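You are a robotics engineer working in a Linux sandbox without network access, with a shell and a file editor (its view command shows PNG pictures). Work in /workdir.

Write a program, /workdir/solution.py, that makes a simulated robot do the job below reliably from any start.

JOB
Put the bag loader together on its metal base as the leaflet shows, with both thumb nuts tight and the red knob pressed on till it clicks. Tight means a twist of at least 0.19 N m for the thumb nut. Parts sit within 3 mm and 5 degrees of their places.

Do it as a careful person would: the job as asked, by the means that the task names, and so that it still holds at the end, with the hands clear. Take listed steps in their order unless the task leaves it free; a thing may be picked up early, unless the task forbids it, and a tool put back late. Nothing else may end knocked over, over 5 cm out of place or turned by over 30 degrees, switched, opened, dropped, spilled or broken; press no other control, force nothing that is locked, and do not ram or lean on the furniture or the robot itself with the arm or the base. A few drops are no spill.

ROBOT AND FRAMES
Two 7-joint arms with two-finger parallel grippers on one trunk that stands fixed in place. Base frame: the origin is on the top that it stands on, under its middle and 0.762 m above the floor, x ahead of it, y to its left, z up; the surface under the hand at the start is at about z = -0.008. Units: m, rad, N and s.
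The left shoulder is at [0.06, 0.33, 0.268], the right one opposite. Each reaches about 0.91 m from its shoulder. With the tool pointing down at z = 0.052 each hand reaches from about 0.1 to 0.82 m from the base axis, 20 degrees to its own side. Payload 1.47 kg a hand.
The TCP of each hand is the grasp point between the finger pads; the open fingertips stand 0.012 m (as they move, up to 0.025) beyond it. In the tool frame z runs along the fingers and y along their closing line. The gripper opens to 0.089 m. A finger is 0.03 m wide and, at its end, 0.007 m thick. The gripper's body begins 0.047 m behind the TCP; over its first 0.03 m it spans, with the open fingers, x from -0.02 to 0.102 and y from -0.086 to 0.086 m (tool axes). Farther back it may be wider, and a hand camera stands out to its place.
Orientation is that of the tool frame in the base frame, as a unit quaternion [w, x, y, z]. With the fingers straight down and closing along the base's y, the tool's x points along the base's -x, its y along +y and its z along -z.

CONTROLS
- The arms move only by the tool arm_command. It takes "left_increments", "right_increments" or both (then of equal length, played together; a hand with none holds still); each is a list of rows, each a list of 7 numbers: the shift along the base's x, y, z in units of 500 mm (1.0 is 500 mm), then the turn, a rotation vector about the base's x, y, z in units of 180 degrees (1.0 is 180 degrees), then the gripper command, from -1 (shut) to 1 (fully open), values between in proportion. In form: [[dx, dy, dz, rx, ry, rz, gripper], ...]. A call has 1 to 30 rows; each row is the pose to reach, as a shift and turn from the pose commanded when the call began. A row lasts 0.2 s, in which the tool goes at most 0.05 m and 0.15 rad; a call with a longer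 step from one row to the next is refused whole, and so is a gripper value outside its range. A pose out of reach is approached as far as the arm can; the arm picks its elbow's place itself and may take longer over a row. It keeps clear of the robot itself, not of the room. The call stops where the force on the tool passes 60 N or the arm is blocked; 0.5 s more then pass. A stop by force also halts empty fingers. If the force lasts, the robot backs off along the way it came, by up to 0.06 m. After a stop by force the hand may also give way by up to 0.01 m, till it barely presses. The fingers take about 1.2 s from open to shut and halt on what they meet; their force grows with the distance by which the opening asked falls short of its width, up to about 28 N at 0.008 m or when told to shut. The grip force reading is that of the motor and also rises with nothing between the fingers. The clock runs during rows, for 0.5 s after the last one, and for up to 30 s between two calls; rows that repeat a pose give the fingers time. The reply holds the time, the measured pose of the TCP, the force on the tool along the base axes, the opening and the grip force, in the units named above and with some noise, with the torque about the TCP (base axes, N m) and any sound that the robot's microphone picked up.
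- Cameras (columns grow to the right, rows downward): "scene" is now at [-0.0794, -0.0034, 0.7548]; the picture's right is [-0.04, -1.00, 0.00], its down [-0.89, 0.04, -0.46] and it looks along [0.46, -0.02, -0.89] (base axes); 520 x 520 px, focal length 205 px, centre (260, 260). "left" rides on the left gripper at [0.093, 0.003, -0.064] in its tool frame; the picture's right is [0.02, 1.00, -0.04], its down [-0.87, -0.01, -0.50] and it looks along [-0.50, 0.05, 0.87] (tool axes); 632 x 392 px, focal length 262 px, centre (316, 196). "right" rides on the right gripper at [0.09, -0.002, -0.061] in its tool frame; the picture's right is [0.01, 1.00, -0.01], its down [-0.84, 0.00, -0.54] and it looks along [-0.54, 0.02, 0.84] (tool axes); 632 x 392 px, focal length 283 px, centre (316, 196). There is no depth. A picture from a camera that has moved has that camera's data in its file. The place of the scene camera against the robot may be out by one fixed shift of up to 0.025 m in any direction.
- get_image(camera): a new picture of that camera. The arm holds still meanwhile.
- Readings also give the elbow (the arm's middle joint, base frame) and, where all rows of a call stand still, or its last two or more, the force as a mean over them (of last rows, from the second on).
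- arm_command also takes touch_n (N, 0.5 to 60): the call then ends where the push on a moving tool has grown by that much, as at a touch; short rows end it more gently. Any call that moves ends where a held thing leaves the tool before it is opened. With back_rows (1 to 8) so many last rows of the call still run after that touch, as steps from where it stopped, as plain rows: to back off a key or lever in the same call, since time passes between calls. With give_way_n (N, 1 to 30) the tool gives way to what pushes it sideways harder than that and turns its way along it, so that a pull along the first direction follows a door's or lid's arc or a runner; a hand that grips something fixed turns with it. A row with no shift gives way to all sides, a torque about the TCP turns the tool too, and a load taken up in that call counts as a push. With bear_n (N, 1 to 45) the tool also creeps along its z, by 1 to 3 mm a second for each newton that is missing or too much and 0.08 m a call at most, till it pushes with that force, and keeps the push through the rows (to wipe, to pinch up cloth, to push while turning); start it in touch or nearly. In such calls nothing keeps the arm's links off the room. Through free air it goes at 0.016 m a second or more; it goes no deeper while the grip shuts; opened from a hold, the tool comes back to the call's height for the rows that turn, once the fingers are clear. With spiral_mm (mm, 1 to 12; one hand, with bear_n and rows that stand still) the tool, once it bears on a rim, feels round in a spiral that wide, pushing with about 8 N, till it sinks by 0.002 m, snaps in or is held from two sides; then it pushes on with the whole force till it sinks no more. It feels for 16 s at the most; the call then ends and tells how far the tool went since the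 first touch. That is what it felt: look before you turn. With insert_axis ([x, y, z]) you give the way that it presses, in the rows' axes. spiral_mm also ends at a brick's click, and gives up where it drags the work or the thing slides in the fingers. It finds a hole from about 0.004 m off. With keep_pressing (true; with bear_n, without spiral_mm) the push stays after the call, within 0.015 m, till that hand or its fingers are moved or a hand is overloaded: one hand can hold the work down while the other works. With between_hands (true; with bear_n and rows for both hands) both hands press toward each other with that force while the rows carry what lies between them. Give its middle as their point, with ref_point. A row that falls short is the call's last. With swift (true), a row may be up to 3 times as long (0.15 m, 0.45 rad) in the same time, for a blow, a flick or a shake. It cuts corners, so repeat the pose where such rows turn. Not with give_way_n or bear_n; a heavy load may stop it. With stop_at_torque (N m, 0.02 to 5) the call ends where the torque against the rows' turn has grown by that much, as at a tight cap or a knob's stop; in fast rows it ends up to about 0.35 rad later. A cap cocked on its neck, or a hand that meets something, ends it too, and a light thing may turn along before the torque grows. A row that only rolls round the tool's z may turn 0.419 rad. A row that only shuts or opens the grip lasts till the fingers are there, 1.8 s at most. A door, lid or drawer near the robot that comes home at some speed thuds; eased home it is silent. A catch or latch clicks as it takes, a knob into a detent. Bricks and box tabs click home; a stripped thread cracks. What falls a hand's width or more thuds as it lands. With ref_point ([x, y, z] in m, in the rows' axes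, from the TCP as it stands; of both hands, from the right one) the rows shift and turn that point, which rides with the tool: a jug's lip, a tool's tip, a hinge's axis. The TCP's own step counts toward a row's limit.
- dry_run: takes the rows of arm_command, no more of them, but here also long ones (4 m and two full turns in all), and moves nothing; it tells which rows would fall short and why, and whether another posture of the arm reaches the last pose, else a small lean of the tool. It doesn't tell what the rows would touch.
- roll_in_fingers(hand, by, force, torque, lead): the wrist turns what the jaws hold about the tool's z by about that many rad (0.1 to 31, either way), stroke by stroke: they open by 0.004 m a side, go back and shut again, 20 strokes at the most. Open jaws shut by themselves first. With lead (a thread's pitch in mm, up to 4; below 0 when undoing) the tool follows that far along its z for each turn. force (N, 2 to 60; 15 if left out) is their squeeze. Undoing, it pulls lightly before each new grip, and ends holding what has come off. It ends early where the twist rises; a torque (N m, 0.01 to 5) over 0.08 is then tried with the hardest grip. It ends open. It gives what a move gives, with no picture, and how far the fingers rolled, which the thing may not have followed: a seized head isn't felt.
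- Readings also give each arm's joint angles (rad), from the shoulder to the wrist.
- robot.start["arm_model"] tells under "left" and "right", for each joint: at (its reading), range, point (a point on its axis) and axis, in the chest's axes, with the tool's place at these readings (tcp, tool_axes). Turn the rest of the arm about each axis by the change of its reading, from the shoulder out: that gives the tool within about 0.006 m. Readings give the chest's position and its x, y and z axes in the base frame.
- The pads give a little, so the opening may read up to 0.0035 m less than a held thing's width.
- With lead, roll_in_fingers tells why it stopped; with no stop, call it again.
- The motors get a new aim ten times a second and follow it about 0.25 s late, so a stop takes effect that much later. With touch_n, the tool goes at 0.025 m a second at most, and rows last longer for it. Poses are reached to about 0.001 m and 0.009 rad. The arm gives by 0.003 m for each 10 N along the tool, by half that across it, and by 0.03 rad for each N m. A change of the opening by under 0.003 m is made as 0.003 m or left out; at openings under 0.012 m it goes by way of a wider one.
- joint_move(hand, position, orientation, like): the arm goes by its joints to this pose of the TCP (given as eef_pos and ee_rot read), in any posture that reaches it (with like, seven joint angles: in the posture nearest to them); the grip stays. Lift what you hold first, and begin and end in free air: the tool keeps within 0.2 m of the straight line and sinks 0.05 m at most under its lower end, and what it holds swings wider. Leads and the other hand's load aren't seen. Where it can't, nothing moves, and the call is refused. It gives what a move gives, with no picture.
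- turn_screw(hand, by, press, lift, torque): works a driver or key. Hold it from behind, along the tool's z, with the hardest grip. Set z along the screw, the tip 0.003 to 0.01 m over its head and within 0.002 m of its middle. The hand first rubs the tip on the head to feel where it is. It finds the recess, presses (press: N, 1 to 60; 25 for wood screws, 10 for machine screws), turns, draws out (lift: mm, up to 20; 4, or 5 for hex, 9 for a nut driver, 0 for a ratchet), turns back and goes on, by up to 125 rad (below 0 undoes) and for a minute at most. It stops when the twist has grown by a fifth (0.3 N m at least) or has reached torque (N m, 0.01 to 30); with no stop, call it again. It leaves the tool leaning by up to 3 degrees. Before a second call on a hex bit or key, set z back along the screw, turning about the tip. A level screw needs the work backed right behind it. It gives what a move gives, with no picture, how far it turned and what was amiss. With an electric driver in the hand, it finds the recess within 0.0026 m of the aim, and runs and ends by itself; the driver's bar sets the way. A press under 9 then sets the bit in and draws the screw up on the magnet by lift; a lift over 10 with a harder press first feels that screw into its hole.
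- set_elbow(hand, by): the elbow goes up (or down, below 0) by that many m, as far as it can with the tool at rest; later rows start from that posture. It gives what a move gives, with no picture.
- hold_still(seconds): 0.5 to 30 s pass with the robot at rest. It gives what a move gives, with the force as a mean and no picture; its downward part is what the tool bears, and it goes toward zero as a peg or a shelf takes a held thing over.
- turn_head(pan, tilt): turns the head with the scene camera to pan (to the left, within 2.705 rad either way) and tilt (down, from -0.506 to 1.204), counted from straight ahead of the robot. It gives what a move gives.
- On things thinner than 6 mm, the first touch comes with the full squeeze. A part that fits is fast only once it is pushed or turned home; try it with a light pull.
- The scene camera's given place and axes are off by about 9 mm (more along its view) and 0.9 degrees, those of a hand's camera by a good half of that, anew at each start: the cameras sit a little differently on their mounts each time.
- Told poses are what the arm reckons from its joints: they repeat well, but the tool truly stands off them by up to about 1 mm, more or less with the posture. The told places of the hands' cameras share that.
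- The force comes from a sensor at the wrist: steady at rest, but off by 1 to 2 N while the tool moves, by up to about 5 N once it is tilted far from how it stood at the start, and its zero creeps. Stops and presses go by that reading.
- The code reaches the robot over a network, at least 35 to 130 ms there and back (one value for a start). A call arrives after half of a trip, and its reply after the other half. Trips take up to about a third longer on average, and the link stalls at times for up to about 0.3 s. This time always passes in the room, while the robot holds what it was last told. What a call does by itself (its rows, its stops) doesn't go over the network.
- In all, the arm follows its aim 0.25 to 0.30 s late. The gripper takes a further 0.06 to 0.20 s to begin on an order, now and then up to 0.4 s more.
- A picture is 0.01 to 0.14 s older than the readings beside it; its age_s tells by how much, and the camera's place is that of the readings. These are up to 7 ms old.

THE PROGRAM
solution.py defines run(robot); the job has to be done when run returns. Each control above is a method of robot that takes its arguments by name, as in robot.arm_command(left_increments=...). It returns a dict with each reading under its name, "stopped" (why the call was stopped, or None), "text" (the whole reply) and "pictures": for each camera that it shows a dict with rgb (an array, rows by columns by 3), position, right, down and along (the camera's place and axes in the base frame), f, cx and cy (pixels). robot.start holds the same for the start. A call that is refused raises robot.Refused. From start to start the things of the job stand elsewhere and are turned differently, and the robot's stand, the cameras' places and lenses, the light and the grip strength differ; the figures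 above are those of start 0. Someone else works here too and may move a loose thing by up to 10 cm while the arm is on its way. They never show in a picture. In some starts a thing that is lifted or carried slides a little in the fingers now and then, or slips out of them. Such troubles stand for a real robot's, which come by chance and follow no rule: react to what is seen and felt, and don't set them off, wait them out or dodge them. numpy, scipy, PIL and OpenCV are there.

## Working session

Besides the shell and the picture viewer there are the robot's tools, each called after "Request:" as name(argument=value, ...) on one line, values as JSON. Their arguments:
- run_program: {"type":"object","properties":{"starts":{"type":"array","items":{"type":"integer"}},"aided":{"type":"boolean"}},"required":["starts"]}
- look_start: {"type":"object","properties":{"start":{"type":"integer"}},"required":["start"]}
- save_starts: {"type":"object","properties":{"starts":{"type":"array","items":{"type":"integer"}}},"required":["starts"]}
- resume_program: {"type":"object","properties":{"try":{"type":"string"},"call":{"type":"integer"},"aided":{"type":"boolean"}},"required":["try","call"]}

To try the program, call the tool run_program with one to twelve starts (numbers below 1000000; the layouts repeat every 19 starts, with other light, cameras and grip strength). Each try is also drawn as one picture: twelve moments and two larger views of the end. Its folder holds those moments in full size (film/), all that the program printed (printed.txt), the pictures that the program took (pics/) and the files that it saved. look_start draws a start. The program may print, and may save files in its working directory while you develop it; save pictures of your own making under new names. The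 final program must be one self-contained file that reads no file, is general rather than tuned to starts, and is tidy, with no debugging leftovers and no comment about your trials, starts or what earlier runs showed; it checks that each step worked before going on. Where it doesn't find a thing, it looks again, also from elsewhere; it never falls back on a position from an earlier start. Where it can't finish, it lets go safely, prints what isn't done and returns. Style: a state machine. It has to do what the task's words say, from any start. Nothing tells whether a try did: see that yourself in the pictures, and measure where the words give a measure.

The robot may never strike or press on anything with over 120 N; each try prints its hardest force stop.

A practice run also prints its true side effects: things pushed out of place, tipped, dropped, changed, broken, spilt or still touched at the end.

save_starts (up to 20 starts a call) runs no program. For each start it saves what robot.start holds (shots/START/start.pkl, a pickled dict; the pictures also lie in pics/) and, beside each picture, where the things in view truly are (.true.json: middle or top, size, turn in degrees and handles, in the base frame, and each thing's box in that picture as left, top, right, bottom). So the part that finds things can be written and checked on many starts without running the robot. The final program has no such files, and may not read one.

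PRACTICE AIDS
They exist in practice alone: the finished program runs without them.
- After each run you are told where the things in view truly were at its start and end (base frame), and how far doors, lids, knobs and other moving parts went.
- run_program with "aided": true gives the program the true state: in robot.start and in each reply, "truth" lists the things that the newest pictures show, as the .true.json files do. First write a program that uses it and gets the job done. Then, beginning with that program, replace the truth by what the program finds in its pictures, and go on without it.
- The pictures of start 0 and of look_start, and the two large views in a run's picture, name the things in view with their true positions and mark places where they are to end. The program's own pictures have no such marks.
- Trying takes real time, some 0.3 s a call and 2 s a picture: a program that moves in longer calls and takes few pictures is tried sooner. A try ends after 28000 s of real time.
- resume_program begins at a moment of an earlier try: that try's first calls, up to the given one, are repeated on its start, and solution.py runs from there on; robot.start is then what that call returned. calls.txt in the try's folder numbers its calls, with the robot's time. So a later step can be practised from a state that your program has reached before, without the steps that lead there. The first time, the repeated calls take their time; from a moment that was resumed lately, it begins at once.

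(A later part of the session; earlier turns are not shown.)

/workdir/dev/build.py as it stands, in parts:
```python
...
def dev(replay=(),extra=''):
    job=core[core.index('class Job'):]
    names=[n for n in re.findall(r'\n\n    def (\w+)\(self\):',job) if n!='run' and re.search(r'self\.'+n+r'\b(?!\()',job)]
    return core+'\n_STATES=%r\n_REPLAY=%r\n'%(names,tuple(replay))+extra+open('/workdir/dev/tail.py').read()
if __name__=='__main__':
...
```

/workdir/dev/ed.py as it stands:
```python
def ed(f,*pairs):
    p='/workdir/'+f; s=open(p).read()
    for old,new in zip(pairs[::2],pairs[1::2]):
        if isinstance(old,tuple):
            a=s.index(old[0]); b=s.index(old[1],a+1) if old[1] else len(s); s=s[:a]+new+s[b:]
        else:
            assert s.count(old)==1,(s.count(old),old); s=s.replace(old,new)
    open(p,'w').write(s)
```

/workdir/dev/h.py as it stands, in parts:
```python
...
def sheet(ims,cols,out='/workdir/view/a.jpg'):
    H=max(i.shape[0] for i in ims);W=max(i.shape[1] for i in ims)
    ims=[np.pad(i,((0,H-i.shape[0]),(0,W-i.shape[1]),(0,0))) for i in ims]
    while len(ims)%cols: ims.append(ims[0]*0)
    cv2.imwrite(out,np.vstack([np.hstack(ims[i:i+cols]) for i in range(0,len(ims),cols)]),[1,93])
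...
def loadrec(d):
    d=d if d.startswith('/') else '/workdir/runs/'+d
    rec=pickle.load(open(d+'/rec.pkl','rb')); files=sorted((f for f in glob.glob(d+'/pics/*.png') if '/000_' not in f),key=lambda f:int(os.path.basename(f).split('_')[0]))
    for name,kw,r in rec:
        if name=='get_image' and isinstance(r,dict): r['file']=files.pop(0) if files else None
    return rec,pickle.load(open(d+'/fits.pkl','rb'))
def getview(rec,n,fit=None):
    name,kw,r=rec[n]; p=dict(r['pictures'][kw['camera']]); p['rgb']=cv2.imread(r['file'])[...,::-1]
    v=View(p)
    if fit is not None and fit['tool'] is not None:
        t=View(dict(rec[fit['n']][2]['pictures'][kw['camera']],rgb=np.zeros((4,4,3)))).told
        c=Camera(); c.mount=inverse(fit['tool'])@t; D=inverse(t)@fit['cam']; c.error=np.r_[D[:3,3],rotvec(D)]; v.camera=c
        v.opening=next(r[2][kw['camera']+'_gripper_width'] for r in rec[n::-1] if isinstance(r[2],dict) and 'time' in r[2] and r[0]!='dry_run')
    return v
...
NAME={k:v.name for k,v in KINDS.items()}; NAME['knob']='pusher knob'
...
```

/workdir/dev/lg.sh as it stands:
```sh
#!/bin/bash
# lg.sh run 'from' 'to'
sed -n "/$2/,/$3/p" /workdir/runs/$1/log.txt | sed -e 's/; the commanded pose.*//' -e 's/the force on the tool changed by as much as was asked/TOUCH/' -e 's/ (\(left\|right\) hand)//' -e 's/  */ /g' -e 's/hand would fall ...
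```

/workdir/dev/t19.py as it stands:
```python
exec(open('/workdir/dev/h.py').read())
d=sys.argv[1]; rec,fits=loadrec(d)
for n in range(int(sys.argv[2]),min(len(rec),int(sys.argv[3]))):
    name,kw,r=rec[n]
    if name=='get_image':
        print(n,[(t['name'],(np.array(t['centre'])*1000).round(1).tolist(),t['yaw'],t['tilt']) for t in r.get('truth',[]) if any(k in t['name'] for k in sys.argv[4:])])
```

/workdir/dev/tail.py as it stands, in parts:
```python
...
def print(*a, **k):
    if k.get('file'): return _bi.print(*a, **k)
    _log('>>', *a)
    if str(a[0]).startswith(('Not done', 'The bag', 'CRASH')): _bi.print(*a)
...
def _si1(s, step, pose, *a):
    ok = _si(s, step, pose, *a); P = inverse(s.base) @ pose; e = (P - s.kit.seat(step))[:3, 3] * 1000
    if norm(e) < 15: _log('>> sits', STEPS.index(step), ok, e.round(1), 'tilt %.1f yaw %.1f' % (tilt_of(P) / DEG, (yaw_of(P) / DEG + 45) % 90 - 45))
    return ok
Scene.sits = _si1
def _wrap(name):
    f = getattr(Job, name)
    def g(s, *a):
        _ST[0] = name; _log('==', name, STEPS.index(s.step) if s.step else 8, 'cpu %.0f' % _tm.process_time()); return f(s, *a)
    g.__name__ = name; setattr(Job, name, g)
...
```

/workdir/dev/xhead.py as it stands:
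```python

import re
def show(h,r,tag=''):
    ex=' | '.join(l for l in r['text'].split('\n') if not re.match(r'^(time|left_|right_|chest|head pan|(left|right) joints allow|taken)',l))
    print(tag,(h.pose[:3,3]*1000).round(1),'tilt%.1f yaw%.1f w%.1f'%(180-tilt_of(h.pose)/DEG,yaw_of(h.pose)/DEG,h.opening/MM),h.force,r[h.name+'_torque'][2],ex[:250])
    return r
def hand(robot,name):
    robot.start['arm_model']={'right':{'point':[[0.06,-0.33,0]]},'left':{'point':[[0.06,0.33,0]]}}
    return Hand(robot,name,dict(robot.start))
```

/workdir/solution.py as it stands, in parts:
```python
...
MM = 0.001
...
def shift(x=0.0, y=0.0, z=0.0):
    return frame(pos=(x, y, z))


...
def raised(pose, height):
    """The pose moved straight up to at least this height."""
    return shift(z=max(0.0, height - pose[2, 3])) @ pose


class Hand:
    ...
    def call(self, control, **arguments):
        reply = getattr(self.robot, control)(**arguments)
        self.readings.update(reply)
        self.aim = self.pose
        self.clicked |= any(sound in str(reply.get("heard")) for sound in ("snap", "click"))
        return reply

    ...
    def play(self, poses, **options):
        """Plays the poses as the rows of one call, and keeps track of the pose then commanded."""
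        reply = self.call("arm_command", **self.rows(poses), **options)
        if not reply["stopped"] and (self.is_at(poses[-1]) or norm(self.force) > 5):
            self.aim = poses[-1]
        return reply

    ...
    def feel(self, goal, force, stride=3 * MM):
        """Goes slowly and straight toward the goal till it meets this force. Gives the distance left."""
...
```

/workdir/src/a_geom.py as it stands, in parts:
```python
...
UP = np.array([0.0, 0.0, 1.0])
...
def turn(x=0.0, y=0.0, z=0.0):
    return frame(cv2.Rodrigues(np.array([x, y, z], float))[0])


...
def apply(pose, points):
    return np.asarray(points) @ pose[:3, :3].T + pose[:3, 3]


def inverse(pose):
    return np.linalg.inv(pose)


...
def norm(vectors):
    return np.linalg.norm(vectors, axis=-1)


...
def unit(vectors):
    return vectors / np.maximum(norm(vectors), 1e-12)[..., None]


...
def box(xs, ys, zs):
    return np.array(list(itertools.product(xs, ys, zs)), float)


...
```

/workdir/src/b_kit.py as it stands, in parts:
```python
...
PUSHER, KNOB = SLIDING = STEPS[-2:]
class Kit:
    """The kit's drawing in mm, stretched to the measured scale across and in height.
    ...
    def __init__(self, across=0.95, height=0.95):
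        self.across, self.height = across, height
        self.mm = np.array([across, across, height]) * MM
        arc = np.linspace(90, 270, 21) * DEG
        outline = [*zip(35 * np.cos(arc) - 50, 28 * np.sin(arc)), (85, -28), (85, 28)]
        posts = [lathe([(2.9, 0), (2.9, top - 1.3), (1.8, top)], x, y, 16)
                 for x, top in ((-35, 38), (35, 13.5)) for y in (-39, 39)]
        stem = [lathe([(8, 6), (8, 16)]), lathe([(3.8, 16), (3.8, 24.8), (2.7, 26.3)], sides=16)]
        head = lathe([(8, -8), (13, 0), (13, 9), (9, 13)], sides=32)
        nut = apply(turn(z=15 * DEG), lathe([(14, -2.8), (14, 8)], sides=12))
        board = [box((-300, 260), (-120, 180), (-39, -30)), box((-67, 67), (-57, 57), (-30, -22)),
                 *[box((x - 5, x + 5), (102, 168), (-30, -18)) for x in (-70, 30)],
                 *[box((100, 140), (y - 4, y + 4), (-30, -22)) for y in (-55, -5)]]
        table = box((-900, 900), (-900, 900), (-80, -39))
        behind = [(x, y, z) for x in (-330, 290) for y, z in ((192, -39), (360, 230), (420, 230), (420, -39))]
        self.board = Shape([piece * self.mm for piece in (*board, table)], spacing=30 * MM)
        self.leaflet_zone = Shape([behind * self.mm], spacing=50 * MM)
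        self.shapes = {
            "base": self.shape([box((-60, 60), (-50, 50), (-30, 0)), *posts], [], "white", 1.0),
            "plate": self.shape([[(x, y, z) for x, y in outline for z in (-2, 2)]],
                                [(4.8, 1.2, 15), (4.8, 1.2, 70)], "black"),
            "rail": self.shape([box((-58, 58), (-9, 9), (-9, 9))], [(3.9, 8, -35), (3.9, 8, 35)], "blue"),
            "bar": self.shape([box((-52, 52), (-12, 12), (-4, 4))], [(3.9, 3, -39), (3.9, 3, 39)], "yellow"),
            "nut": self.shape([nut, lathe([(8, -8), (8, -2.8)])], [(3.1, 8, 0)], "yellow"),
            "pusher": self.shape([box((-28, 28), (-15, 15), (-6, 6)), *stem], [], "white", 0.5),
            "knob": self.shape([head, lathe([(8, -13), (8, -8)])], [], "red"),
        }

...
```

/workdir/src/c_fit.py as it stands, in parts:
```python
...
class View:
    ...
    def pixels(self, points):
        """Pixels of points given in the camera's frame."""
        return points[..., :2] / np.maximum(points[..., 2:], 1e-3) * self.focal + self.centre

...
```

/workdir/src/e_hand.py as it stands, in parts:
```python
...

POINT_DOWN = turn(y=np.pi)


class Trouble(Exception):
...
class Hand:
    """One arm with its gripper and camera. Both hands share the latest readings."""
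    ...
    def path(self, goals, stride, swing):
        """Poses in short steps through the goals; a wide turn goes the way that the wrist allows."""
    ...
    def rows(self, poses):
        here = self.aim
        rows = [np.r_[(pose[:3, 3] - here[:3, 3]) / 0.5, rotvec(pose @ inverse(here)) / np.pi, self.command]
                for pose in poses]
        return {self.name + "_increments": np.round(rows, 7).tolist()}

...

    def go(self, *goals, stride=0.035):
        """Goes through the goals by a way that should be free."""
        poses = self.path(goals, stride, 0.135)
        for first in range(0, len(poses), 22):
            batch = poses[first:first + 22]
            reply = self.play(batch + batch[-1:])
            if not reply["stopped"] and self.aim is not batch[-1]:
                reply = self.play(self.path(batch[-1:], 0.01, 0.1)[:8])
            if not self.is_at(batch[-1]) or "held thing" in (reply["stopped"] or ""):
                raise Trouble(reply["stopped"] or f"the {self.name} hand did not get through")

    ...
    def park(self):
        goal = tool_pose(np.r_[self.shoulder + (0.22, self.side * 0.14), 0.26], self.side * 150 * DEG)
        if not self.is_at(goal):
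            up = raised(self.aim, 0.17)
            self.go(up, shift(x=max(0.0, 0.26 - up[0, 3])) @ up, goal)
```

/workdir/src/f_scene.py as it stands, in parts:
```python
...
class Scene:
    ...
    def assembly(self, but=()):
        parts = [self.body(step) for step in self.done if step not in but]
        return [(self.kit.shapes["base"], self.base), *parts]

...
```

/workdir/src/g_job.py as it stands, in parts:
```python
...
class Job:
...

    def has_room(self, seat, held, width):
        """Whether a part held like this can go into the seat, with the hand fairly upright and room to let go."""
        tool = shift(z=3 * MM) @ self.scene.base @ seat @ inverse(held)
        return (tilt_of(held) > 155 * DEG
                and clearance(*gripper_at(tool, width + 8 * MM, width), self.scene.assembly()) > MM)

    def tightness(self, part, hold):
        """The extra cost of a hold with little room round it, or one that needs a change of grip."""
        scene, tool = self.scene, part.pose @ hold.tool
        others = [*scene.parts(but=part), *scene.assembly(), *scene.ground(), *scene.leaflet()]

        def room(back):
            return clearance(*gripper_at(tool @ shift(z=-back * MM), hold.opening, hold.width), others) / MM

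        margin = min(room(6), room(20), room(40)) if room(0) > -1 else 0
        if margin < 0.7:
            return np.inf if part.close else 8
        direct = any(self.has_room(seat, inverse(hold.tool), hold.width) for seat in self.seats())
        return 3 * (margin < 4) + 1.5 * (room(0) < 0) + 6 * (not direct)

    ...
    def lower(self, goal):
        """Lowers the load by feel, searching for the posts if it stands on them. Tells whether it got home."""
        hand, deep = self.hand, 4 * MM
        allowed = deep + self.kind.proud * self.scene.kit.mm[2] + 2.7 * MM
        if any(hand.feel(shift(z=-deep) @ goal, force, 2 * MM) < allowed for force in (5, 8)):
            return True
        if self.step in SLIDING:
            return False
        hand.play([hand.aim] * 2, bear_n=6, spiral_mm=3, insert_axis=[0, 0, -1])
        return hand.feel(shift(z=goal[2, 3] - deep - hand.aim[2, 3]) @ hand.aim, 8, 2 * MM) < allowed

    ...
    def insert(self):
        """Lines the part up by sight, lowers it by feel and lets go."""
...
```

```bash
cd /workdir && bash dev/lg.sh 018_start13 '== insert 6' '== choose 7' 140 | grep -v "dry\|img\|fit \(plate\|rail\|bar\|base\)\| w88" | head -70; python3 dev/t19.py 018_start13 330 410 'pusher block' | awk 'NR%2==0'
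```

```text
== insert 6 cpu 57
 fit pusher q0.70 [232.9 -31.5 76.8] yaw -12.3 tilt 0.8 d [-0.53 0.09 0.17 -0.15 -0.77 0.02]
 fit pusher q0.54 [233. -31.5 80.5] yaw -12.2 tilt 13.9 d [ 0.16 -0.07 3.68 3.2 14.34 0.08]
335 t930 r n2 d[ 0.8 -0.1 0. ] p [233.9 -31.5 97.5] F [0.3, 0.2, 0.5] w27.2 g28 q7 1.1 
336 t933 r n11 d[ 0. 0. -28.6] {touch_n: 6} p [233.1 -31.8 69.2] F [0.2, -0.8, 0.9] w27.2 g28 q7 1.1 
 fit pusher q0.72 [233.4 -31.9 48.9] yaw -12.2 tilt 0.1 d [ 0.1 -0.03 0.28 0.09 0.21 0.03]
 fit pusher q0.72 [233.4 -31.9 48.9] yaw -12.2 tilt 0.1 d [ 0.03 -0.01 0.03 0.02 0.01 0.02]
338 t934 r n2 d[-0.7 0.4 0.3] {touch_n: 6} p [233.2 -31.7 69.4] F [0.2, -0.7, 1.1] w27.2 g28 q7 1.1 
339 t937 r n11 d[ 0. 0. -19.9] {touch_n: 5} p [233.4 -31. 54.5] F [0.8, 0.0, 1.5] w27.2 g28 q7 1.2 stopped in row 10: TOUCH
340 t938 r n2 d[0. 0. 0.] p [233.4 -31. 54.4] F [0.7, 0.0, 0.8] w35.2 g0 q7 1.2 
341 t941 r n6 d[ 0.2 -0. 62.8] p [232.9 -31.6 116.9] F [0.4, -0.1, 1.0] w35.2 g0 q7 1.1 
== check 6 cpu 57
 fit pusher q0.67 [233.7 -31.1 33.6] yaw -12.3 tilt 0.2 d [-0.54 -0.07 1. 0.06 0.19 0.01]
 fit pusher q0.67 [234. -31. 33.9] yaw -12.3 tilt 0.6 d [ 0.22 0.08 0.34 0.51 -0.11 -0.03]
>> sits 6 True [ 0.6 -0. 1. ] tilt 0.2 yaw 0.0
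>> sits 0 True [ 0.1 -0.1 0. ] tilt 0.0 yaw 0.2
>> sits 1 True [ 0.7 -0.4 0. ] tilt 0.0 yaw -0.3
>> sits 2 True [ 0.5 0.8 -0. ] tilt 0.0 yaw -0.1
>> sits 3 True [ 0.9 0.6 -0. ] tilt 0.0 yaw -0.3
 fit pusher q0.67 [233.7 -31.1 33.6] yaw -12.2 tilt 0.2 d [-0.01 0. 0.99 0.05 0.18 0.05]
 fit pusher q0.34 [233.1 -26.6 32.5] yaw -12.1 tilt 0.1 d [-1.46 0.56 -0.11 -0.04 -0.06 0.22]
 fit pusher q0.33 [231. -34.8 32.5] yaw -13.3 tilt 0.0 d [-1.88 0.18 -0.15 0.04 -0.05 -1.01]
 fit pusher q0.66 [234. -31. 33.9] yaw -12.3 tilt 0.5 d [ 0.22 0.08 0.33 0.48 -0.08 -0.06]
>> sits 6 True [ 0.6 -0.1 1. ] tilt 0.2 yaw 0.1
>> sits 6 True [ 0.6 -0.1 0. ] tilt 0.0 yaw 0.1
>> INJECT shift 0 0.0035
== square 6 cpu 58
347 t950 r n2 d[0. 0. 0.] p [233.9 -31.5 117.3] F [0.4, 0.0, 1.2] w41.5 g0 q7 1.1 
348 t951 r n4 d[ -0.5 -0.1 -12.3] p [232.8 -32.5 104.8] F [0.3, -0.5, 1.4] w41.5 g0 q7 1.0 
349 t956 r n18 d[ 0. 0. -50.] {touch_n: 8} p [233.3 -31.7 55.2] F [0.2, -0.3, 0.6] w41.5 g0 q7 1.1 
350 t957 r n2 d[0. 0. 0.] p [233.3 -31.7 55.3] F [0.1, -0.2, 0.6] w27.5 g28 q7 1.1 
351 t959 r n4 d[-0.6 -2.9 0. ] {touch_n: 8} p [232.5 -34.9 55.2] F [0.1, 0.4, 0.8] w27.5 g28 q7 1.1 
352 t960 r n2 d[0. 0. 0.] p [232.5 -34.9 55.1] F [0.3, 0.2, 0.6] w35.2 g0 q7 1.1 
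353 t962 r n6 d[ 0. 0. 61.8] p [232.7 -34.6 117.3] F [0.3, -0.4, 0.7] w35.2 g0 q7 1.0 
== review 6 cpu 58
>> sits 0 True [ 0.1 -0.1 -0. ] tilt 0.0 yaw 0.2
>> sits 1 True [ 0.7 -0.4 -0. ] tilt 0.0 yaw -0.3
>> sits 2 True [ 0.5 0.8 -0. ] tilt 0.0 yaw -0.1
>> sits 3 True [0.9 0.6 0. ] tilt 0.0 yaw -0.3
 fit pusher q0.37 [233.8 -31.1 32.9] yaw -13.9 tilt 0.3 d [-0.52 -0.29 0.26 0.02 0.29 -1.61]
 fit pusher q0.37 [232.8 -27.5 32.8] yaw -10.0 tilt 0.1 d [-2.38 -0.64 0.17 0.05 -0.1 2.34]
 fit pusher q0.58 [232.3 -35.2 32.6] yaw -8.7 tilt 0.3 d [-1.2 -0.51 0.01 -0.26 0.05 3.61]
 fit pusher q0.59 [232.2 -35.3 32.4] yaw -8.7 tilt 1.0 d [-0.08 -0.09 -0.16 -0.68 0.11 -0.02]
>> sits 6 True [ 4.7 -1.1 0. ] tilt 0.3 yaw 3.6
>> sits 6 False [ 4.7 -1.1 0. ] tilt 0.0 yaw 3.6
== square 6 cpu 58
359 t972 r n2 d[0. 0. 0.] p [243.2 13.5 148.8] F [0.5, -0.4, 1.0] w42.0 g0 q7 1.1 
360 t974 r n5 d[-11.3 -49.3 -43.8] p [231.9 -35.8 105.5] F [0.5, -0.3, 0.5] w42.0 g0 q7 1.1 
361 t978 r n18 d[ 0. 0. -50.] {touch_n: 8} p [232.3 -35.3 55.3] F [0.1, -0.4, 0.8] w42.0 g0 q7 1.2 
362 t980 r n2 d[0. 0. 0.] p [232.4 -35.3 55.4] F [0.5, 0.1, 1.1] w27.2 g28 q7 1.2 
363 t981 r n6 d[2. 4.4 0. ] {touch_n: 8} p [234. -31.1 55.4] F [0.5, -0.3, 1.0] w27.2 g28 q7 1.2 
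364 t983 r n2 d[0. 0. 0.] p [233.9 -31.1 55.3] F [0.7, -0.5, 0.8] w35.2 g0 q7 1.2 
365 t984 r n6 d[ 0. 0. 61.8] p [233.7 -31.3 116.8] F [0.1, -0.3, 0.4] w35.2 g0 q7 1.1 
== review 6 cpu 58
>> sits 0 True [ 0.1 -0.1 -0. ] tilt 0.0 yaw 0.2
>> sits 1 True [ 0.7 -0.4 -0. ] tilt 0.0 yaw -0.3
>> sits 2 True [ 0.5 0.8 -0. ] tilt 0.0 yaw -0.1
>> sits 3 True [0.9 0.6 0. ] tilt 0.0 yaw -0.3
 fit pusher q0.59 [232.7 -31.5 32.6] yaw -12.2 tilt 0.3 d [-1.14 -0.26 0.03 -0.29 0.16 0.08]
 fit pusher q0.36 [233.4 -27.1 32.6] yaw -10.2 tilt 0.3 d [-1.29 0.22 -0.02 0.08 0.24 2.1 ]
 fit pusher q0.38 [231.3 -35.1 33. ] yaw -15.8 tilt 0.2 d [-1.7 0.06 0.37 0.11 -0.17 -3.55]
 fit pusher q0.60 [232.7 -31.5 32.6] yaw -12.5 tilt 1.5 d [-0.02 -0.04 -0.05 -0.74 0.86 -0.29]
>> sits 6 True [ 0.9 -1.3 0. ] tilt 0.3 yaw 0.1
>> sits 6 False [ 0.9 -1.3 0. ] tilt 0.0 yaw 0.1
== square 6 cpu 59
371 t994 r n2 d[0. 0. 0.] p [243.9 13.3 148.6] F [0.8, -0.6, 1.0] w41.3 g0 q7 1.2 
372 t995 r n5 d[-11.4 -45.4 -43.8] p [232.1 -31.9 105.6] F [0.6, 0.0, 1.2] w41.3 g0 q7 1.1 
373 t1000 r n18 d[ 0. 0. -50.] {touch_n: 8} p [231.9 -32.2 55.4] F [0.1, -0.3, 1.0] w41.3 g0 q7 1.2 
374 t1001 r n2 d[0. 0. 0.] p [232.2 -31.5 55.8] F [1.2, 1.4, 1.2] w27.2 g28 q7 1.2 
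375 t1002 r n3 d[1.5 0.6 0. ] {touch_n: 8} p [233.3 -31.8 55.7] F [-0.4, -0.2, 4.8] w27.2 g28 q7 1.2 
337 [('pusher block', [234.0, -32.0, 56.0], -102.0, 1)]
346 [('pusher block', [234.0, -31.0, 41.0], -102.0, 0)]
358 [('pusher block', [232.0, -35.0, 41.0], -98.0, 0)]
370 [('pusher block', [233.0, -31.0, 41.0], -102.0, 0)]
382 [('pusher block', [234.0, -32.0, 41.0], -102.0, 0)]
394 [('pusher block', [234.0, -32.0, 41.0], -102.0, 0)]
400 [('pusher block', [234.0, -32.0, 41.0], -102.0, 0)]
```

```bash
cd /workdir && for s in 1 9 11 12; do echo start $s; grep "INJECT\|sits [67]\|== square" runs/018_start$s/log.txt | cut -c1-60 | uniq | sed 's/>> sits//; s/tilt/t/; s/ cpu.*//' | grep -v "6 True.* 0. \] t 0.0" | tr '\n' ';'; echo; done; bash dev/lg.sh 018_start10 '== pick 6' '== inspect 6' 170 | tail -32 | head -14
```

```text
start 1
 6 True [-0.8 -0.2  1. ] t 0.1 yaw 0.3;>> INJECT shift 0 0.0035;== square 6; 6 True [-0.5 -0.3  0. ] t 0.2 yaw 3.4; 6 False [-0.5 -0.3  0. ] t 0.0 yaw 3.4;== square 6; 6 True [-0.1 -0.4  0.5] t 0.1 yaw -0.2; 7 True [-0.7  0.6  0.3] t 0.3 yaw -2.1; 7 True [-0.6  1.  -0.6] t 0.0 yaw -3.9; 6 True [-0.5  0.8  0.6] t 0.1 yaw -0.4;
start 9
 6 True [-0.6  0.6  1.4] t 0.3 yaw -0.3; 7 True [-2.  2.  1.] t 0.3 yaw 28.6; 7 True [-1.5  0.8  0.3] t 0.2 yaw 29.1; 6 True [-1.4  0.7  0.9] t 0.0 yaw -0.7; 6 False [-1.4  0.7 -0. ] t 0.0 yaw -0.7;== square 7; 6 True [-0.4 -0.1  1. ] t 0.1 yaw -0.0;
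start 11
 6 True [-0.5  0.9 -0.2] t 0.0 yaw -0.1; 6 True [-0.5  0.9 -0.1] t 0.1 yaw -0.1; 7 True [-1.4  1.8  1.2] t 0.3 yaw 27.1; 7 True [-1.4  1.7 -0. ] t 0.2 yaw 25.3; 6 True [-1.4  1.9  0.8] t 0.0 yaw 0.1; 6 False [-1.4  1.9  0. ] t 0.0 yaw 0.1;== square 7; 6 True [ 0.5 -0.6  0.3] t 0.1 yaw -0.2;>> INJECT shift 1 -0.0035;== square 7; 6 True [-3.3 -0.8  0.3] t 0.0 yaw -2.7; 6 False [-3.3 -0.8  0. ] t 0.0 yaw -2.7;== square 7; 6 True [0.3 0.6 0.4] t 0.0 yaw -1.5;
start 12
 6 True [-0.6  1.1  0.6] t 0.1 yaw -0.0; 7 True [-1.5  2.1  1. ] t 0.1 yaw 31.0; 7 True [-1.6  1.7  0.4] t 0.1 yaw 31.5; 6 True [-1.4  1.6  0.5] t 0.2 yaw 0.2; 6 False [-1.4  1.6  0. ] t 0.0 yaw 0.2;== square 7; 6 True [-1.  -0.3  0.3] t 0.0 yaw -0.3;
346 t860 l n6 d[ 1.9 -2.4 13. ] p [333.6 48.3 118.7] F [0.2, 0.0, 0.0] w0.0 g20 q7 -0.2 
347 t861 l n4 d[ 0. 0. 20.] p [333.9 48.2 139. ] F [0.2, 0.1, 0.2] w0.0 g20 q7 -0.2 
== check 7 cpu 56
348 dry l ok
349 t865 l n11 d[ 0. 0. 22.1] p [333.9 48.4 161.2] F [0.4, 0.2, 0.0] w88.8 g0 q7 0.8 
350 img left
351 t868 l n11 d[0. 0. 0.] p [334. 48.7 160.8] F [0.4, 0.1, 0.1] w88.8 g0 q7 -0.2 
352 img left
 fit knob q0.79 [334.1 49.5 75.4] yaw 5.7 tilt 0.2 d [ 0.35 0.61 0.01 0.16 0.09 -1.63]
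 fit knob q0.80 [334.2 49.5 75.5] yaw 6.7 tilt 0.1 d [ 0.42 0.57 -0.85 0.12 0.08 -0.64]
 fit knob q0.79 [334. 49.6 75.3] yaw 8.5 tilt 0.7 d [-0.16 0.11 -0.19 0.51 0.32 1.81]
 fit base q0.72 [330.4 76.8 32.7] yaw -85.2 tilt 0.0 d [ 0.02 0.1 -0.01 -0. -0. 0.01]
>> sits 7 True [0.9 1.5 0.2] tilt 0.1 yaw 1.8
 fit plate q0.77 [329. 100. 35.1] yaw -85.4 tilt 0.0 d [ 0.52 -0.68 0.16 0.02 0. 0.08]
```

```bash
cd /workdir && bash dev/lg.sh 018_start11 '== carry 7' '== check 7' 125 | grep -v "dry\|img" | head -16; grep "fit pusher" runs/018_start11/log.txt | sed -n 7p;  python3 dev/t19.py 018_start11 340 385 'pusher' | sed -n '4,9p'; grep -B8 -A1 "== set_down" runs/018_start10/log.txt runs/018_start15/log.txt -h | sed 's/  */ /g' | cut -c1-260
```

```text
== carry 7 cpu 74
352 t873 r n13 d[-31.7 172.7 66.1] p [271.5 13. 115. ] F [0.0, -0.1, -0.3] w25.5 g28 q7 -0.2 
== insert 7 cpu 74
 fit knob q0.62 [271.9 12.9 93.4] yaw 15.7 tilt 0.3 d [-0.05 -0.26 0.22 -0.06 0.07 0. ]
 fit knob q0.64 [271.4 12.3 92.9] yaw 15.7 tilt 0.2 d [-0.44 -0.56 -0.57 -0.11 0.07 0. ]
354 t874 r n2 d[0. 0.2 0. ] p [271.6 12.8 114.9] F [-0.1, -0.2, -0.4] w25.5 g28 q7 -0.2 
355 t876 r n6 d[ 0. 0. -13.1] {touch_n: 6} p [271.7 12.9 102. ] F [-0.2, -0.5, -0.1] w25.5 g28 q7 -0.2 
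 fit knob q0.62 [272.1 12.6 80.4] yaw 15.7 tilt 0.4 d [-0.13 -0.19 -0.14 -0.06 -0.05 0. ]
 fit knob q0.65 [271.5 12. 79.8] yaw 15.7 tilt 0.3 d [-0.52 -0.59 -0.61 -0.21 0.12 -0. ]
 fit base q0.58 [278.6 39.5 29. ] yaw -104.2 tilt 0.1 d [ 0.35 0.55 0.62 -0. 0.06 0.01]
357 t877 r n2 d[0.6 0.7 0.8] {touch_n: 6} p [272.6 13.8 102.7] F [-0.3, -0.4, -0.3] w25.5 g28 q7 -0.2 
358 t879 r n11 d[ 0. 0. -18.7] {touch_n: 5} p [272.6 13.8 96.3] F [-0.1, -0.2, -0.3] w25.5 g28 q7 -0.2 stopped in row 6: TOUC
359 t880 r n7 d[ 0. 0. -11.9] {touch_n: 8} p [273. 13.9 96.2] F [-0.2, -0.3, -0.6] w25.5 g28 q7 -0.2 stopped in row 3: TOUCH
360 t882 r n6 d[ 0. 0. 14.7] {touch_n: 10} p [272.6 13.6 111.4] F [0.1, -0.2, -0.5] w25.5 g28 q7 -0.2 
== insert 7 cpu 75
 fit knob q0.64 [272.6 13.1 89.6] yaw 15.6 tilt 0.3 d [-0.04 -0.09 -0.12 -0.08 0.07 0. ]
   fit pusher q0.72 [273.1  13.6  38.6] yaw -14.2 tilt 0.0 d [ 0.82 -0.26 -0.19 -0.02  0.02  0.06]
353 [('pusher block', [273.0, 14.0, 49.0], 76.0, 0), ('pusher knob', [273.0, 14.0, 94.0], 75.0, 0)]
356 [('pusher block', [273.0, 14.0, 49.0], 76.0, 0), ('pusher knob', [273.0, 14.0, 81.0], 75.0, 0)]
361 [('pusher block', [274.0, 15.0, 49.0], 76.0, 0), ('pusher knob', [274.0, 15.0, 90.0], 75.0, 0)]
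364 [('pusher block', [274.0, 15.0, 49.0], 76.0, 0), ('pusher knob', [273.0, 14.0, 81.0], 75.0, 0)]
369 [('pusher block', [274.0, 15.0, 49.0], 76.0, 0), ('pusher knob', [274.0, 15.0, 90.0], 75.0, 0)]
372 [('pusher block', [274.0, 15.0, 49.0], 76.0, 0), ('pusher knob', [274.0, 14.0, 82.0], 75.0, 0)]
270 t735 l n16 d[ -0. -0. -45.] {'touch_n': 8} p [504.8 -45.7 54.4] F [0.3, 0.1, 0.3] w64.7 g0 q7 -2.3 
271 img left
 fit pusher q0.73 [512.8 -43.5 7.1] yaw 104.4 tilt 0.0 d [ 0.93 0.2 0.14 0. 0. -0. ]
 fit pusher q0.76 [511.8 -43.8 7.5] yaw 104.4 tilt 0.0 d [-0.05 -0.08 0.57 0. 0. -0.01]
272 t738 l n11 d[ -0.1 -0.1 -29.4] {'touch_n': 8} p [505.2 -45.8 25.2] F [0.4, -0.1, 0.0] w64.7 g0 q7 -2.3 
273 t740 l n2 d[0. 0. 0.] p [505.3 -45.9 25.6] F [0.3, 0.0, 0.1] w53.2 g27 q7 -2.3 
274 t742 l n8 d[ 0. 0. 19.3] {'touch_n': 8} p [505. -45.8 44.5] F [0.6, 0.1, -0.5] w53.2 g27 q7 -2.3 
== carry 6 cpu 48
== set_down 6 cpu 48
275 dry l left hand would fall short: row 5, 6, 7 (row 5: joint 7 at its end (1 is at the shoulder); short by 0.016 m and 1.518 rad; another posture of the arm reaches the last pose)
--
156 img right
 fit bar q0.72 [217.2 14.7 93.5] yaw 177.1 tilt 0.5 d [ 0.25 0.09 0.76 -0.03 -0.56 0.13]
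 fit bar q0.72 [217.2 14.7 93.5] yaw 177.1 tilt 0.5 d [ 0.01 -0. 0.04 -0. -0.07 0.01]
157 t282 r n2 d[-0.1 0. 0. ] p [175.4 16.8 112. ] F [0.0, -0.1, 0.0] w22.5 g28 q7 1.1 
158 t284 r n5 d[ 0. 0. -9.9] {'touch_n': 6} p [175.6 16.7 102. ] F [-0.1, 0.2, -0.2] w22.5 g28 q7 1.1 
159 img right
 fit bar q0.69 [217.3 14.6 82.8] yaw 177.1 tilt 0.1 d [ 0. -0.01 0.08 -0.01 -0.13 -0.01]
 fit bar q0.69 [217.3 14.6 82.8] yaw 177.1 tilt 0.1 d [-0. 0. 0.01 -0.01 -0.02 -0. ]
== set_down 3 cpu 41
160 dry r ok
```

```bash
cd /workdir && cat > dev/t25.py <<'E'
exec(open('/workdir/dev/h.py').read())
# error of the estimated part-to-base offset in the insertion view, in the tool's level axes
R=collections.defaultdict(list)
num=lambda s: np.array(s.split(),float)
for d in sorted(sum((glob.glob('/workdir/runs/'+p+'*') for p in sys.argv[1:]),[])):
    rec,fits=loadrec(d); L=open(d+'/log.txt').read().split('\n'); st=''; n=0; k=0
    for l in L:
        m=re.match(r'(\d+) ',l)
        if m: n=int(m[1]); k=0
        if l.startswith('=='):
            prev=st; st=l.split()[1]
            if st=='pick': creep=np.zeros(3)
        m=re.match(r' +fit (\w+) q\S+ \[(.*?)\].* d \[(.*)\]',l)
        if m and st=='insert':
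            p,dd=num(m[2]),num(m[3])[:3]
            if k==0: kind=m[1]; part=p; creep=creep+dd
            k+=1
            if m[1]=='base' and prev!='insert':
                T=rec[n][2]['truth']; tb=[t for t in T if t['name']=='loader base']; tp=[t for t in T if t['name']==NAME[kind]]
                if not tb or not tp: continue
                tp=min((np.array(t['centre'])*1000 for t in tp),key=lambda c:norm(c-part)); true=tp-np.array(tb[0]['centre'])*1000
                f=[f for f in fits if f['n']==n][0]; ex=unit(f['tool'][:3,0]*(1,1,0)); A=np.array([ex,np.cross(UP,ex)])
                ray=f['cam'][:3,3]*1000-p; lev=dd-ray*dd[2]/ray[2]
                e=[part-p-true, part-(p-dd)-true, part-(p-dd+lev)-true, part-creep-p-true, part-creep-(p-dd)-true, part-creep-(p-dd+lev)-true]
                R[kind].append(np.r_[(np.array(e)@A.T).T.ravel(),dd[2]])
print('x: now nobase level | nocreep: now nobase level || y the same || dz')
R['all']=sum(R.values(),[])
for k,v in R.items(): v=np.array(v); print('%-6s'%k,len(v),'mean',v.mean(0),'\n          rms ',np.sqrt((v**2).mean(0)))
E
python3 dev/t25.py 018
```

```text
x: now nobase level | nocreep: now nobase level || y the same || dz
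plate  10 mean [-0.11 -0.61  0.14  0.28 -0.23  0.53 -0.08 -0.14 -0.08 -0.02 -0.08 -0.02  0.24] 
          rms  [0.5  0.77 0.79 0.65 0.63 1.12 0.35 0.41 0.35 0.37 0.41 0.37 0.64]
rail   20 mean [ 0.32  0.02  0.29  0.42  0.12  0.38 -0.25 -0.23 -0.28 -0.24 -0.22 -0.27 -0.04] 
          rms  [0.5  0.51 0.56 0.64 0.61 0.66 0.5  0.52 0.55 0.54 0.57 0.58 0.36]
bar    10 mean [ 0.65  0.33  0.9   0.64  0.32  0.89 -0.12 -0.11 -0.03 -0.11 -0.1  -0.02  0.34] 
          rms  [0.84 0.66 1.21 0.77 0.54 1.07 0.56 0.65 0.65 0.56 0.65 0.66 0.7 ]
nut    20 mean [ 0.17 -0.06  0.35  0.27  0.04  0.45 -0.24 -0.24 -0.27 -0.22 -0.23 -0.26  0.17] 
          rms  [0.7  0.69 0.83 0.75 0.7  0.88 0.61 0.58 0.72 0.65 0.61 0.75 0.47]
pusher 10 mean [-0.18 -0.58 -0.2   0.31 -0.08  0.3   0.01  0.07  0.01  0.01  0.08  0.02 -0.02] 
          rms  [0.5  0.85 0.77 0.63 0.65 0.8  0.38 0.48 0.39 0.35 0.42 0.35 0.57]
knob   10 mean [-0.54 -0.63 -0.36 -0.14 -0.24  0.04  0.1   0.02  0.06  0.14  0.06  0.1   0.37] 
          rms  [0.96 1.1  0.76 0.87 1.   0.73 0.4  0.54 0.41 0.44 0.58 0.45 0.51]
all    80 mean [ 0.1  -0.19  0.22  0.31  0.01  0.43 -0.13 -0.14 -0.14 -0.11 -0.12 -0.12  0.15] 
          rms  [0.67 0.74 0.81 0.72 0.69 0.87 0.5  0.54 0.56 0.52 0.56 0.58 0.52]
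```

```bash
cd /workdir && cat src/*.py dev/xhead.py > solution.py && cat >> solution.py <<'E'
def run(robot):
    h=hand(robot,'right'); h.command=-1
    def tr():
        T={t['name']:t for t in robot.get_image(camera='right')['truth']}
        p,k=T['pusher block'],T['pusher knob']; print('  pusher',p['centre'],p['tilt'],p['yaw'],'knob',k['centre'],k['tilt']); return np.array(p['centre'])-k['centre']
    z=h.aim[2,3]+0.008
    for off in ((0,-2),(2,0),(0,3),(-1.4,1.4)):
        h.feel(raised(h.aim,z),10); d=tr()
        h.feel(shift(d[0]+off[0]*MM,d[1]+off[1]*MM)@h.aim,6); tr()
        print('left',h.feel(shift(z=-0.02)@h.aim,4,2*MM))
        show(h,h.play([h.aim]*2,bear_n=4,spiral_mm=3,insert_axis=[0,0,-1]),str(off)); tr()
        if h.clicked: break
    r=h.call('set_elbow',hand='right',by=0.05); show(h,r)
E
```

```text
(no output)
```

Request:
resume_program(try="018_start11", call=359, aided=true)

```text
start 11: the program ran to its end; ended at 922 s after 29 calls; force stops 0; side effects: loader knob is still touched; picture: runs/020_start11/film.png
truly, at the start (base frame, m): nose plate middle [0.408, 0.027, 0.014], turned 72.0 degrees; guide rail middle [0.398, 0.308, 0.009], turned -160.0 degrees; guide rail middle [0.202, 0.268, 0.008], turned 168.0 degrees; bridge bar middle [0.22, -0.066, 0.012], turned 89.0 degrees; pusher block middle [0.391, 0.218, 0.016], turned 117.0 degrees; thumb nut middle [0.079, -0.202, 0.0], turned 152.0 degrees; thumb nut middle [0.286, 0.16, 0.008], turned -74.0 degrees; pusher knob middle [0.305, -0.159, 0.013], turned 61.0 degrees; bag loader leaflet middle [0.587, 0.025, 0.117], turned -102.0 degrees; loader base middle [0.279, 0.041, 0.033], turned -105.0 degrees; bag loader kitting board middle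 [0.312, 0.053, 0.002], turned -105.0 degrees
truly, at the end (base frame, m): nose plate middle [0.285, 0.065, 0.031], turned -104.0 degrees; guide rail middle [0.316, 0.031, 0.038], turned 76.0 degrees; guide rail middle [0.241, 0.05, 0.038], turned 76.0 degrees; bridge bar middle [0.288, 0.074, 0.05], turned 76.0 degrees; pusher block middle [0.274, 0.019, 0.049], turned 76.0 degrees; thumb nut middle [0.25, 0.084, 0.061], turned -146.0 degrees; thumb nut middle [0.325, 0.065, 0.061], turned -87.0 degrees; pusher knob middle [0.274, 0.019, 0.068], turned 75.0 degrees; loader base middle [0.279, 0.041, 0.033], turned -104.0 degrees; bag loader kitting board middle [0.312, 0.053, 0.002], turned -105.0 degrees; bag loader leaflet middle [0.587, 0.025, 0.117], turned -102.0 degrees
  pusher [0.274, 0.015, 0.049] 0 76.0 knob [0.273, 0.015, 0.084] 0
  pusher [0.274, 0.015, 0.049] 0 76.0 knob [0.275, 0.013, 0.083] 0
left 0.011999999999999997
(0, -2) [272.6  12.8  89.1] tilt0.3 yaw45.7 w25.5 [-0.2 -0.5  0.4] -0.01 the right tool went since the first touch: [-0.0006, 0.0007, -0.0072] | stopped in row 2 (right hand): it sank and bears again, or is held from two sides; the commanded pose is now the measured one
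  pusher [0.274, 0.014, 0.049] 0 76.0 knob [0.274, 0.014, 0.068] 1
  pusher [0.274, 0.014, 0.049] 0 76.0 knob [0.274, 0.014, 0.083] 1
  pusher [0.274, 0.014, 0.049] 0 76.0 knob [0.276, 0.014, 0.083] 1
left 0.013299999999999992
(2, 0) [272.9  13.1  88.8] tilt0.3 yaw45.7 w25.5 [ 0.  -0.2  1.2] -0.01 the right tool went since the first touch: [-0.0018, 0.0001, -0.0084] | stopped in row 2 (right hand): it sank and bears again, or is held from two sides; the commanded pose is now the measured one
  pusher [0.274, 0.015, 0.049] 0 76.0 knob [0.274, 0.015, 0.068] 1
  pusher [0.274, 0.015, 0.049] 0 76.0 knob [0.274, 0.014, 0.083] 1
  pusher [0.274, 0.015, 0.049] 0 76.0 knob [0.274, 0.019, 0.082] 1
left 0.014100000000000001
(0, 3) [272.3  15.7  88.9] tilt0.2 yaw45.6 w25.5 [ 0.2 -0.3  0.5] -0.01 the right tool went since the first touch: [-0.0006, -0.0025, -0.009] | stopped in row 2 (right hand): it sank and bears again, or is held from two sides; the commanded pose is now the measured one
  pusher [0.274, 0.017, 0.049] 0 76.0 knob [0.273, 0.017, 0.068] 1
  pusher [0.274, 0.017, 0.049] 0 76.0 knob [0.273, 0.017, 0.083] 1
  pusher [0.274, 0.017, 0.049] 0 76.0 knob [0.273, 0.018, 0.083] 1
left 0.012499999999999997
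(-1.4, 1.4) [272.7  17.   88.9] tilt0.2 yaw45.6 w25.5 [ 0.3 -0.6  0.5] -0.01 the right tool went since the first touch: [0.0001, -0.0006, -0.0076] | stopped in row 2 (right hand): it sank and bears again, or is held from two sides; the commanded pose is now the measured one
  pusher [0.274, 0.018, 0.049] 0 76.0 knob [0.274, 0.018, 0.068] 1
 [272.5  17.2  89. ] tilt0.3 yaw45.7 w25.5 [ 0.3 -0.3  0.4] -0.01 right hand out of reach, approached as far as the arm can: row 1
```

```bash
cd /workdir && python3 dev/t19.py 018_start11 110 175 'rail' | cut -c1-130 | awk '{k=$0; sub(/^[0-9]+/,"",k); if(k!=p) print; p=k}'; grep -A6 "== check 2" runs/018_start11/log.txt | grep img; python3 - <<'E'
exec(open('/workdir/dev/h.py').read())
rec,fits=loadrec('018_start11')
L=open('/workdir/runs/018_start11/log.txt').read(); ns=[int(x) for x in re.findall(r'(\d+) img',L[L.index('== check 2'):])[:2]]
ims=[]
for n in ns:
    f=[f for f in fits if f['n']==ns[1] and f['kind']=='base'][0]; v=getview(rec,n,f); kit=Kit(*f['s'])
    uv=v.pixels(apply(inverse(v.pose)@f['pose'],box((-.06,.06),(-.05,.05),(0,.02)))); lo=uv.min(0).clip(0).astype(int); hi=uv.max(0).astype(int)
    ims.append(cv2.resize(cv2.imread(rec[n][2]['file'])[lo[1]:hi[1],lo[0]:hi[0]][::-1,::-1],None,fx=2.5,fy=2.5,interpolation=cv2.INTER_CUBIC))
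sheet(ims,2)
E
```

```text
112 [('guide rail', [316.0, 31.0, 38.0], 75.0, 0), ('guide rail', [202.0, 268.0, 8.0], 167.0, 7)]
128 [('guide rail', [316.0, 31.0, 38.0], 75.0, 0), ('guide rail', [201.0, 269.0, 7.0], 169.0, 7)]
145 [('guide rail', [316.0, 31.0, 38.0], 75.0, 0), ('guide rail', [221.0, 213.0, 9.0], 165.0, 180)]
164 [('guide rail', [316.0, 31.0, 38.0], 75.0, 0), ('guide rail', [242.0, 50.0, 88.0], 75.0, 179)]
167 [('guide rail', [316.0, 31.0, 38.0], 75.0, 0), ('guide rail', [242.0, 50.0, 80.0], 75.0, 178)]
174 [('guide rail', [316.0, 31.0, 38.0], 75.0, 0), ('guide rail', [241.0, 51.0, 38.0], 76.0, 180)]
174 img left
176 img left
```

View /workdir/view/a.jpg

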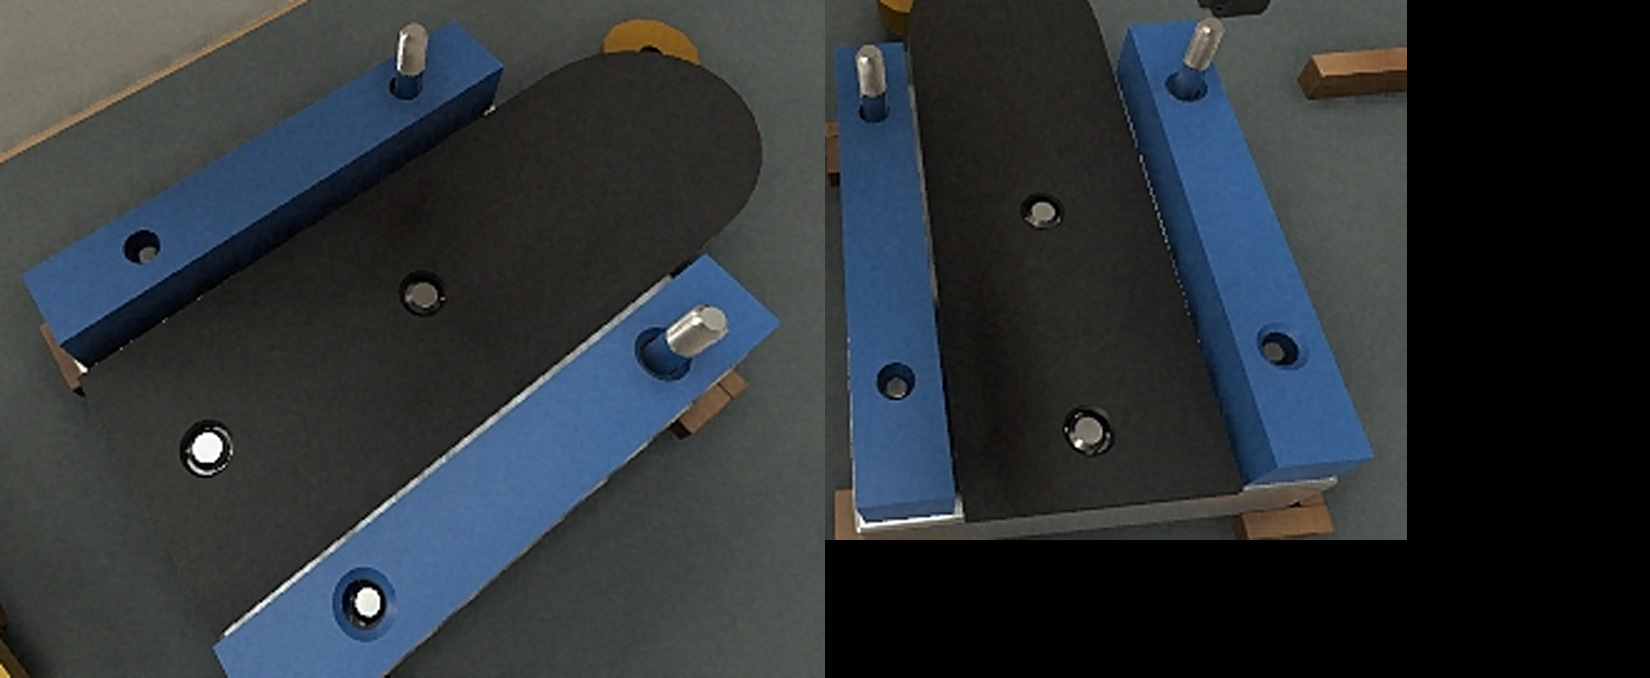

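```bash
cd /workdir && cat > /tmp/e3.py <<'E'
import sys; sys.path.insert(0,'/workdir/dev')
from ed import ed
ed('src/e_hand.py',
'POINT_DOWN = turn(y=np.pi)\n','POINT_DOWN = turn(y=np.pi)\nELBOW_OUT = 0.07\n',
('    def go(self, *goals','            if not reply["stopped"] and self.aim is not batch'),'''    def tuck_elbow(self):
        """Raises an elbow that has swung outward, where a wall may stand."""
        if self.side * (self.readings[self.name + "_elbow"][1] - self.shoulder[1]) > ELBOW_OUT:
            self.call("set_elbow", hand=self.name, by=0.2)

    def go(self, *goals, stride=0.035):
        """Goes through the goals by a way that should be free, minding the elbow every few rows."""
        poses = [*self.path(goals, stride, 0.135), goals[-1]]
        for first in range(0, len(poses), 4):
            if first:
                self.tuck_elbow()
            batch = poses[first:first + 4]
            reply = self.play(batch)
''',
'(0.22, self.side * 0.14), 0.26]','(0.24, self.side * 0.09), 0.26]')
ed('src/g_job.py',
'''        if self.step in SLIDING:
            return False
        hand.play([hand.aim] * 2, bear_n=6,''','''        if self.step == PUSHER:
            return False
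        hand.play([hand.aim] * 2, bear_n=5,''',
'def has_room(self, seat, held, width):','def has_room(self, seat, held, width, margin=0.0):',
'self.scene.assembly()) > MM)','self.scene.assembly()) > margin)',
'self.has_room(seat, inverse(hold.tool), hold.width) for','self.has_room(seat, inverse(hold.tool), hold.width, MM) for')
ed('src/b_kit.py','(13, 0), (13, 9), (9, 13)','(12.9, 0), (12.9, 9), (8.9, 13)')
ed('dev/tail.py',"def _wrap(name):","""_pl = Hand.play
def _pl1(s, poses, **o):
    r = _pl(s, poses, **o)
    if s.aim is poses[-1]: _REC[-1][2]['lag'] = (s.pose - s.aim)[:3, 3]
    return r
Hand.play = _pl1
def _wrap(name):""",
"if norm(e) < 15:","if norm(e) < 15 and (abs(e[2]) > 1e-6 or not ok):")
E
python3 /tmp/e3.py; sed -i 's/^SEED.*/SEED = 0; NEAR = 0.16; DROPS = range(1, 8)/' dev/drop.py; python3 dev/build.py dev/drop.py
```

```text
(no output)
```

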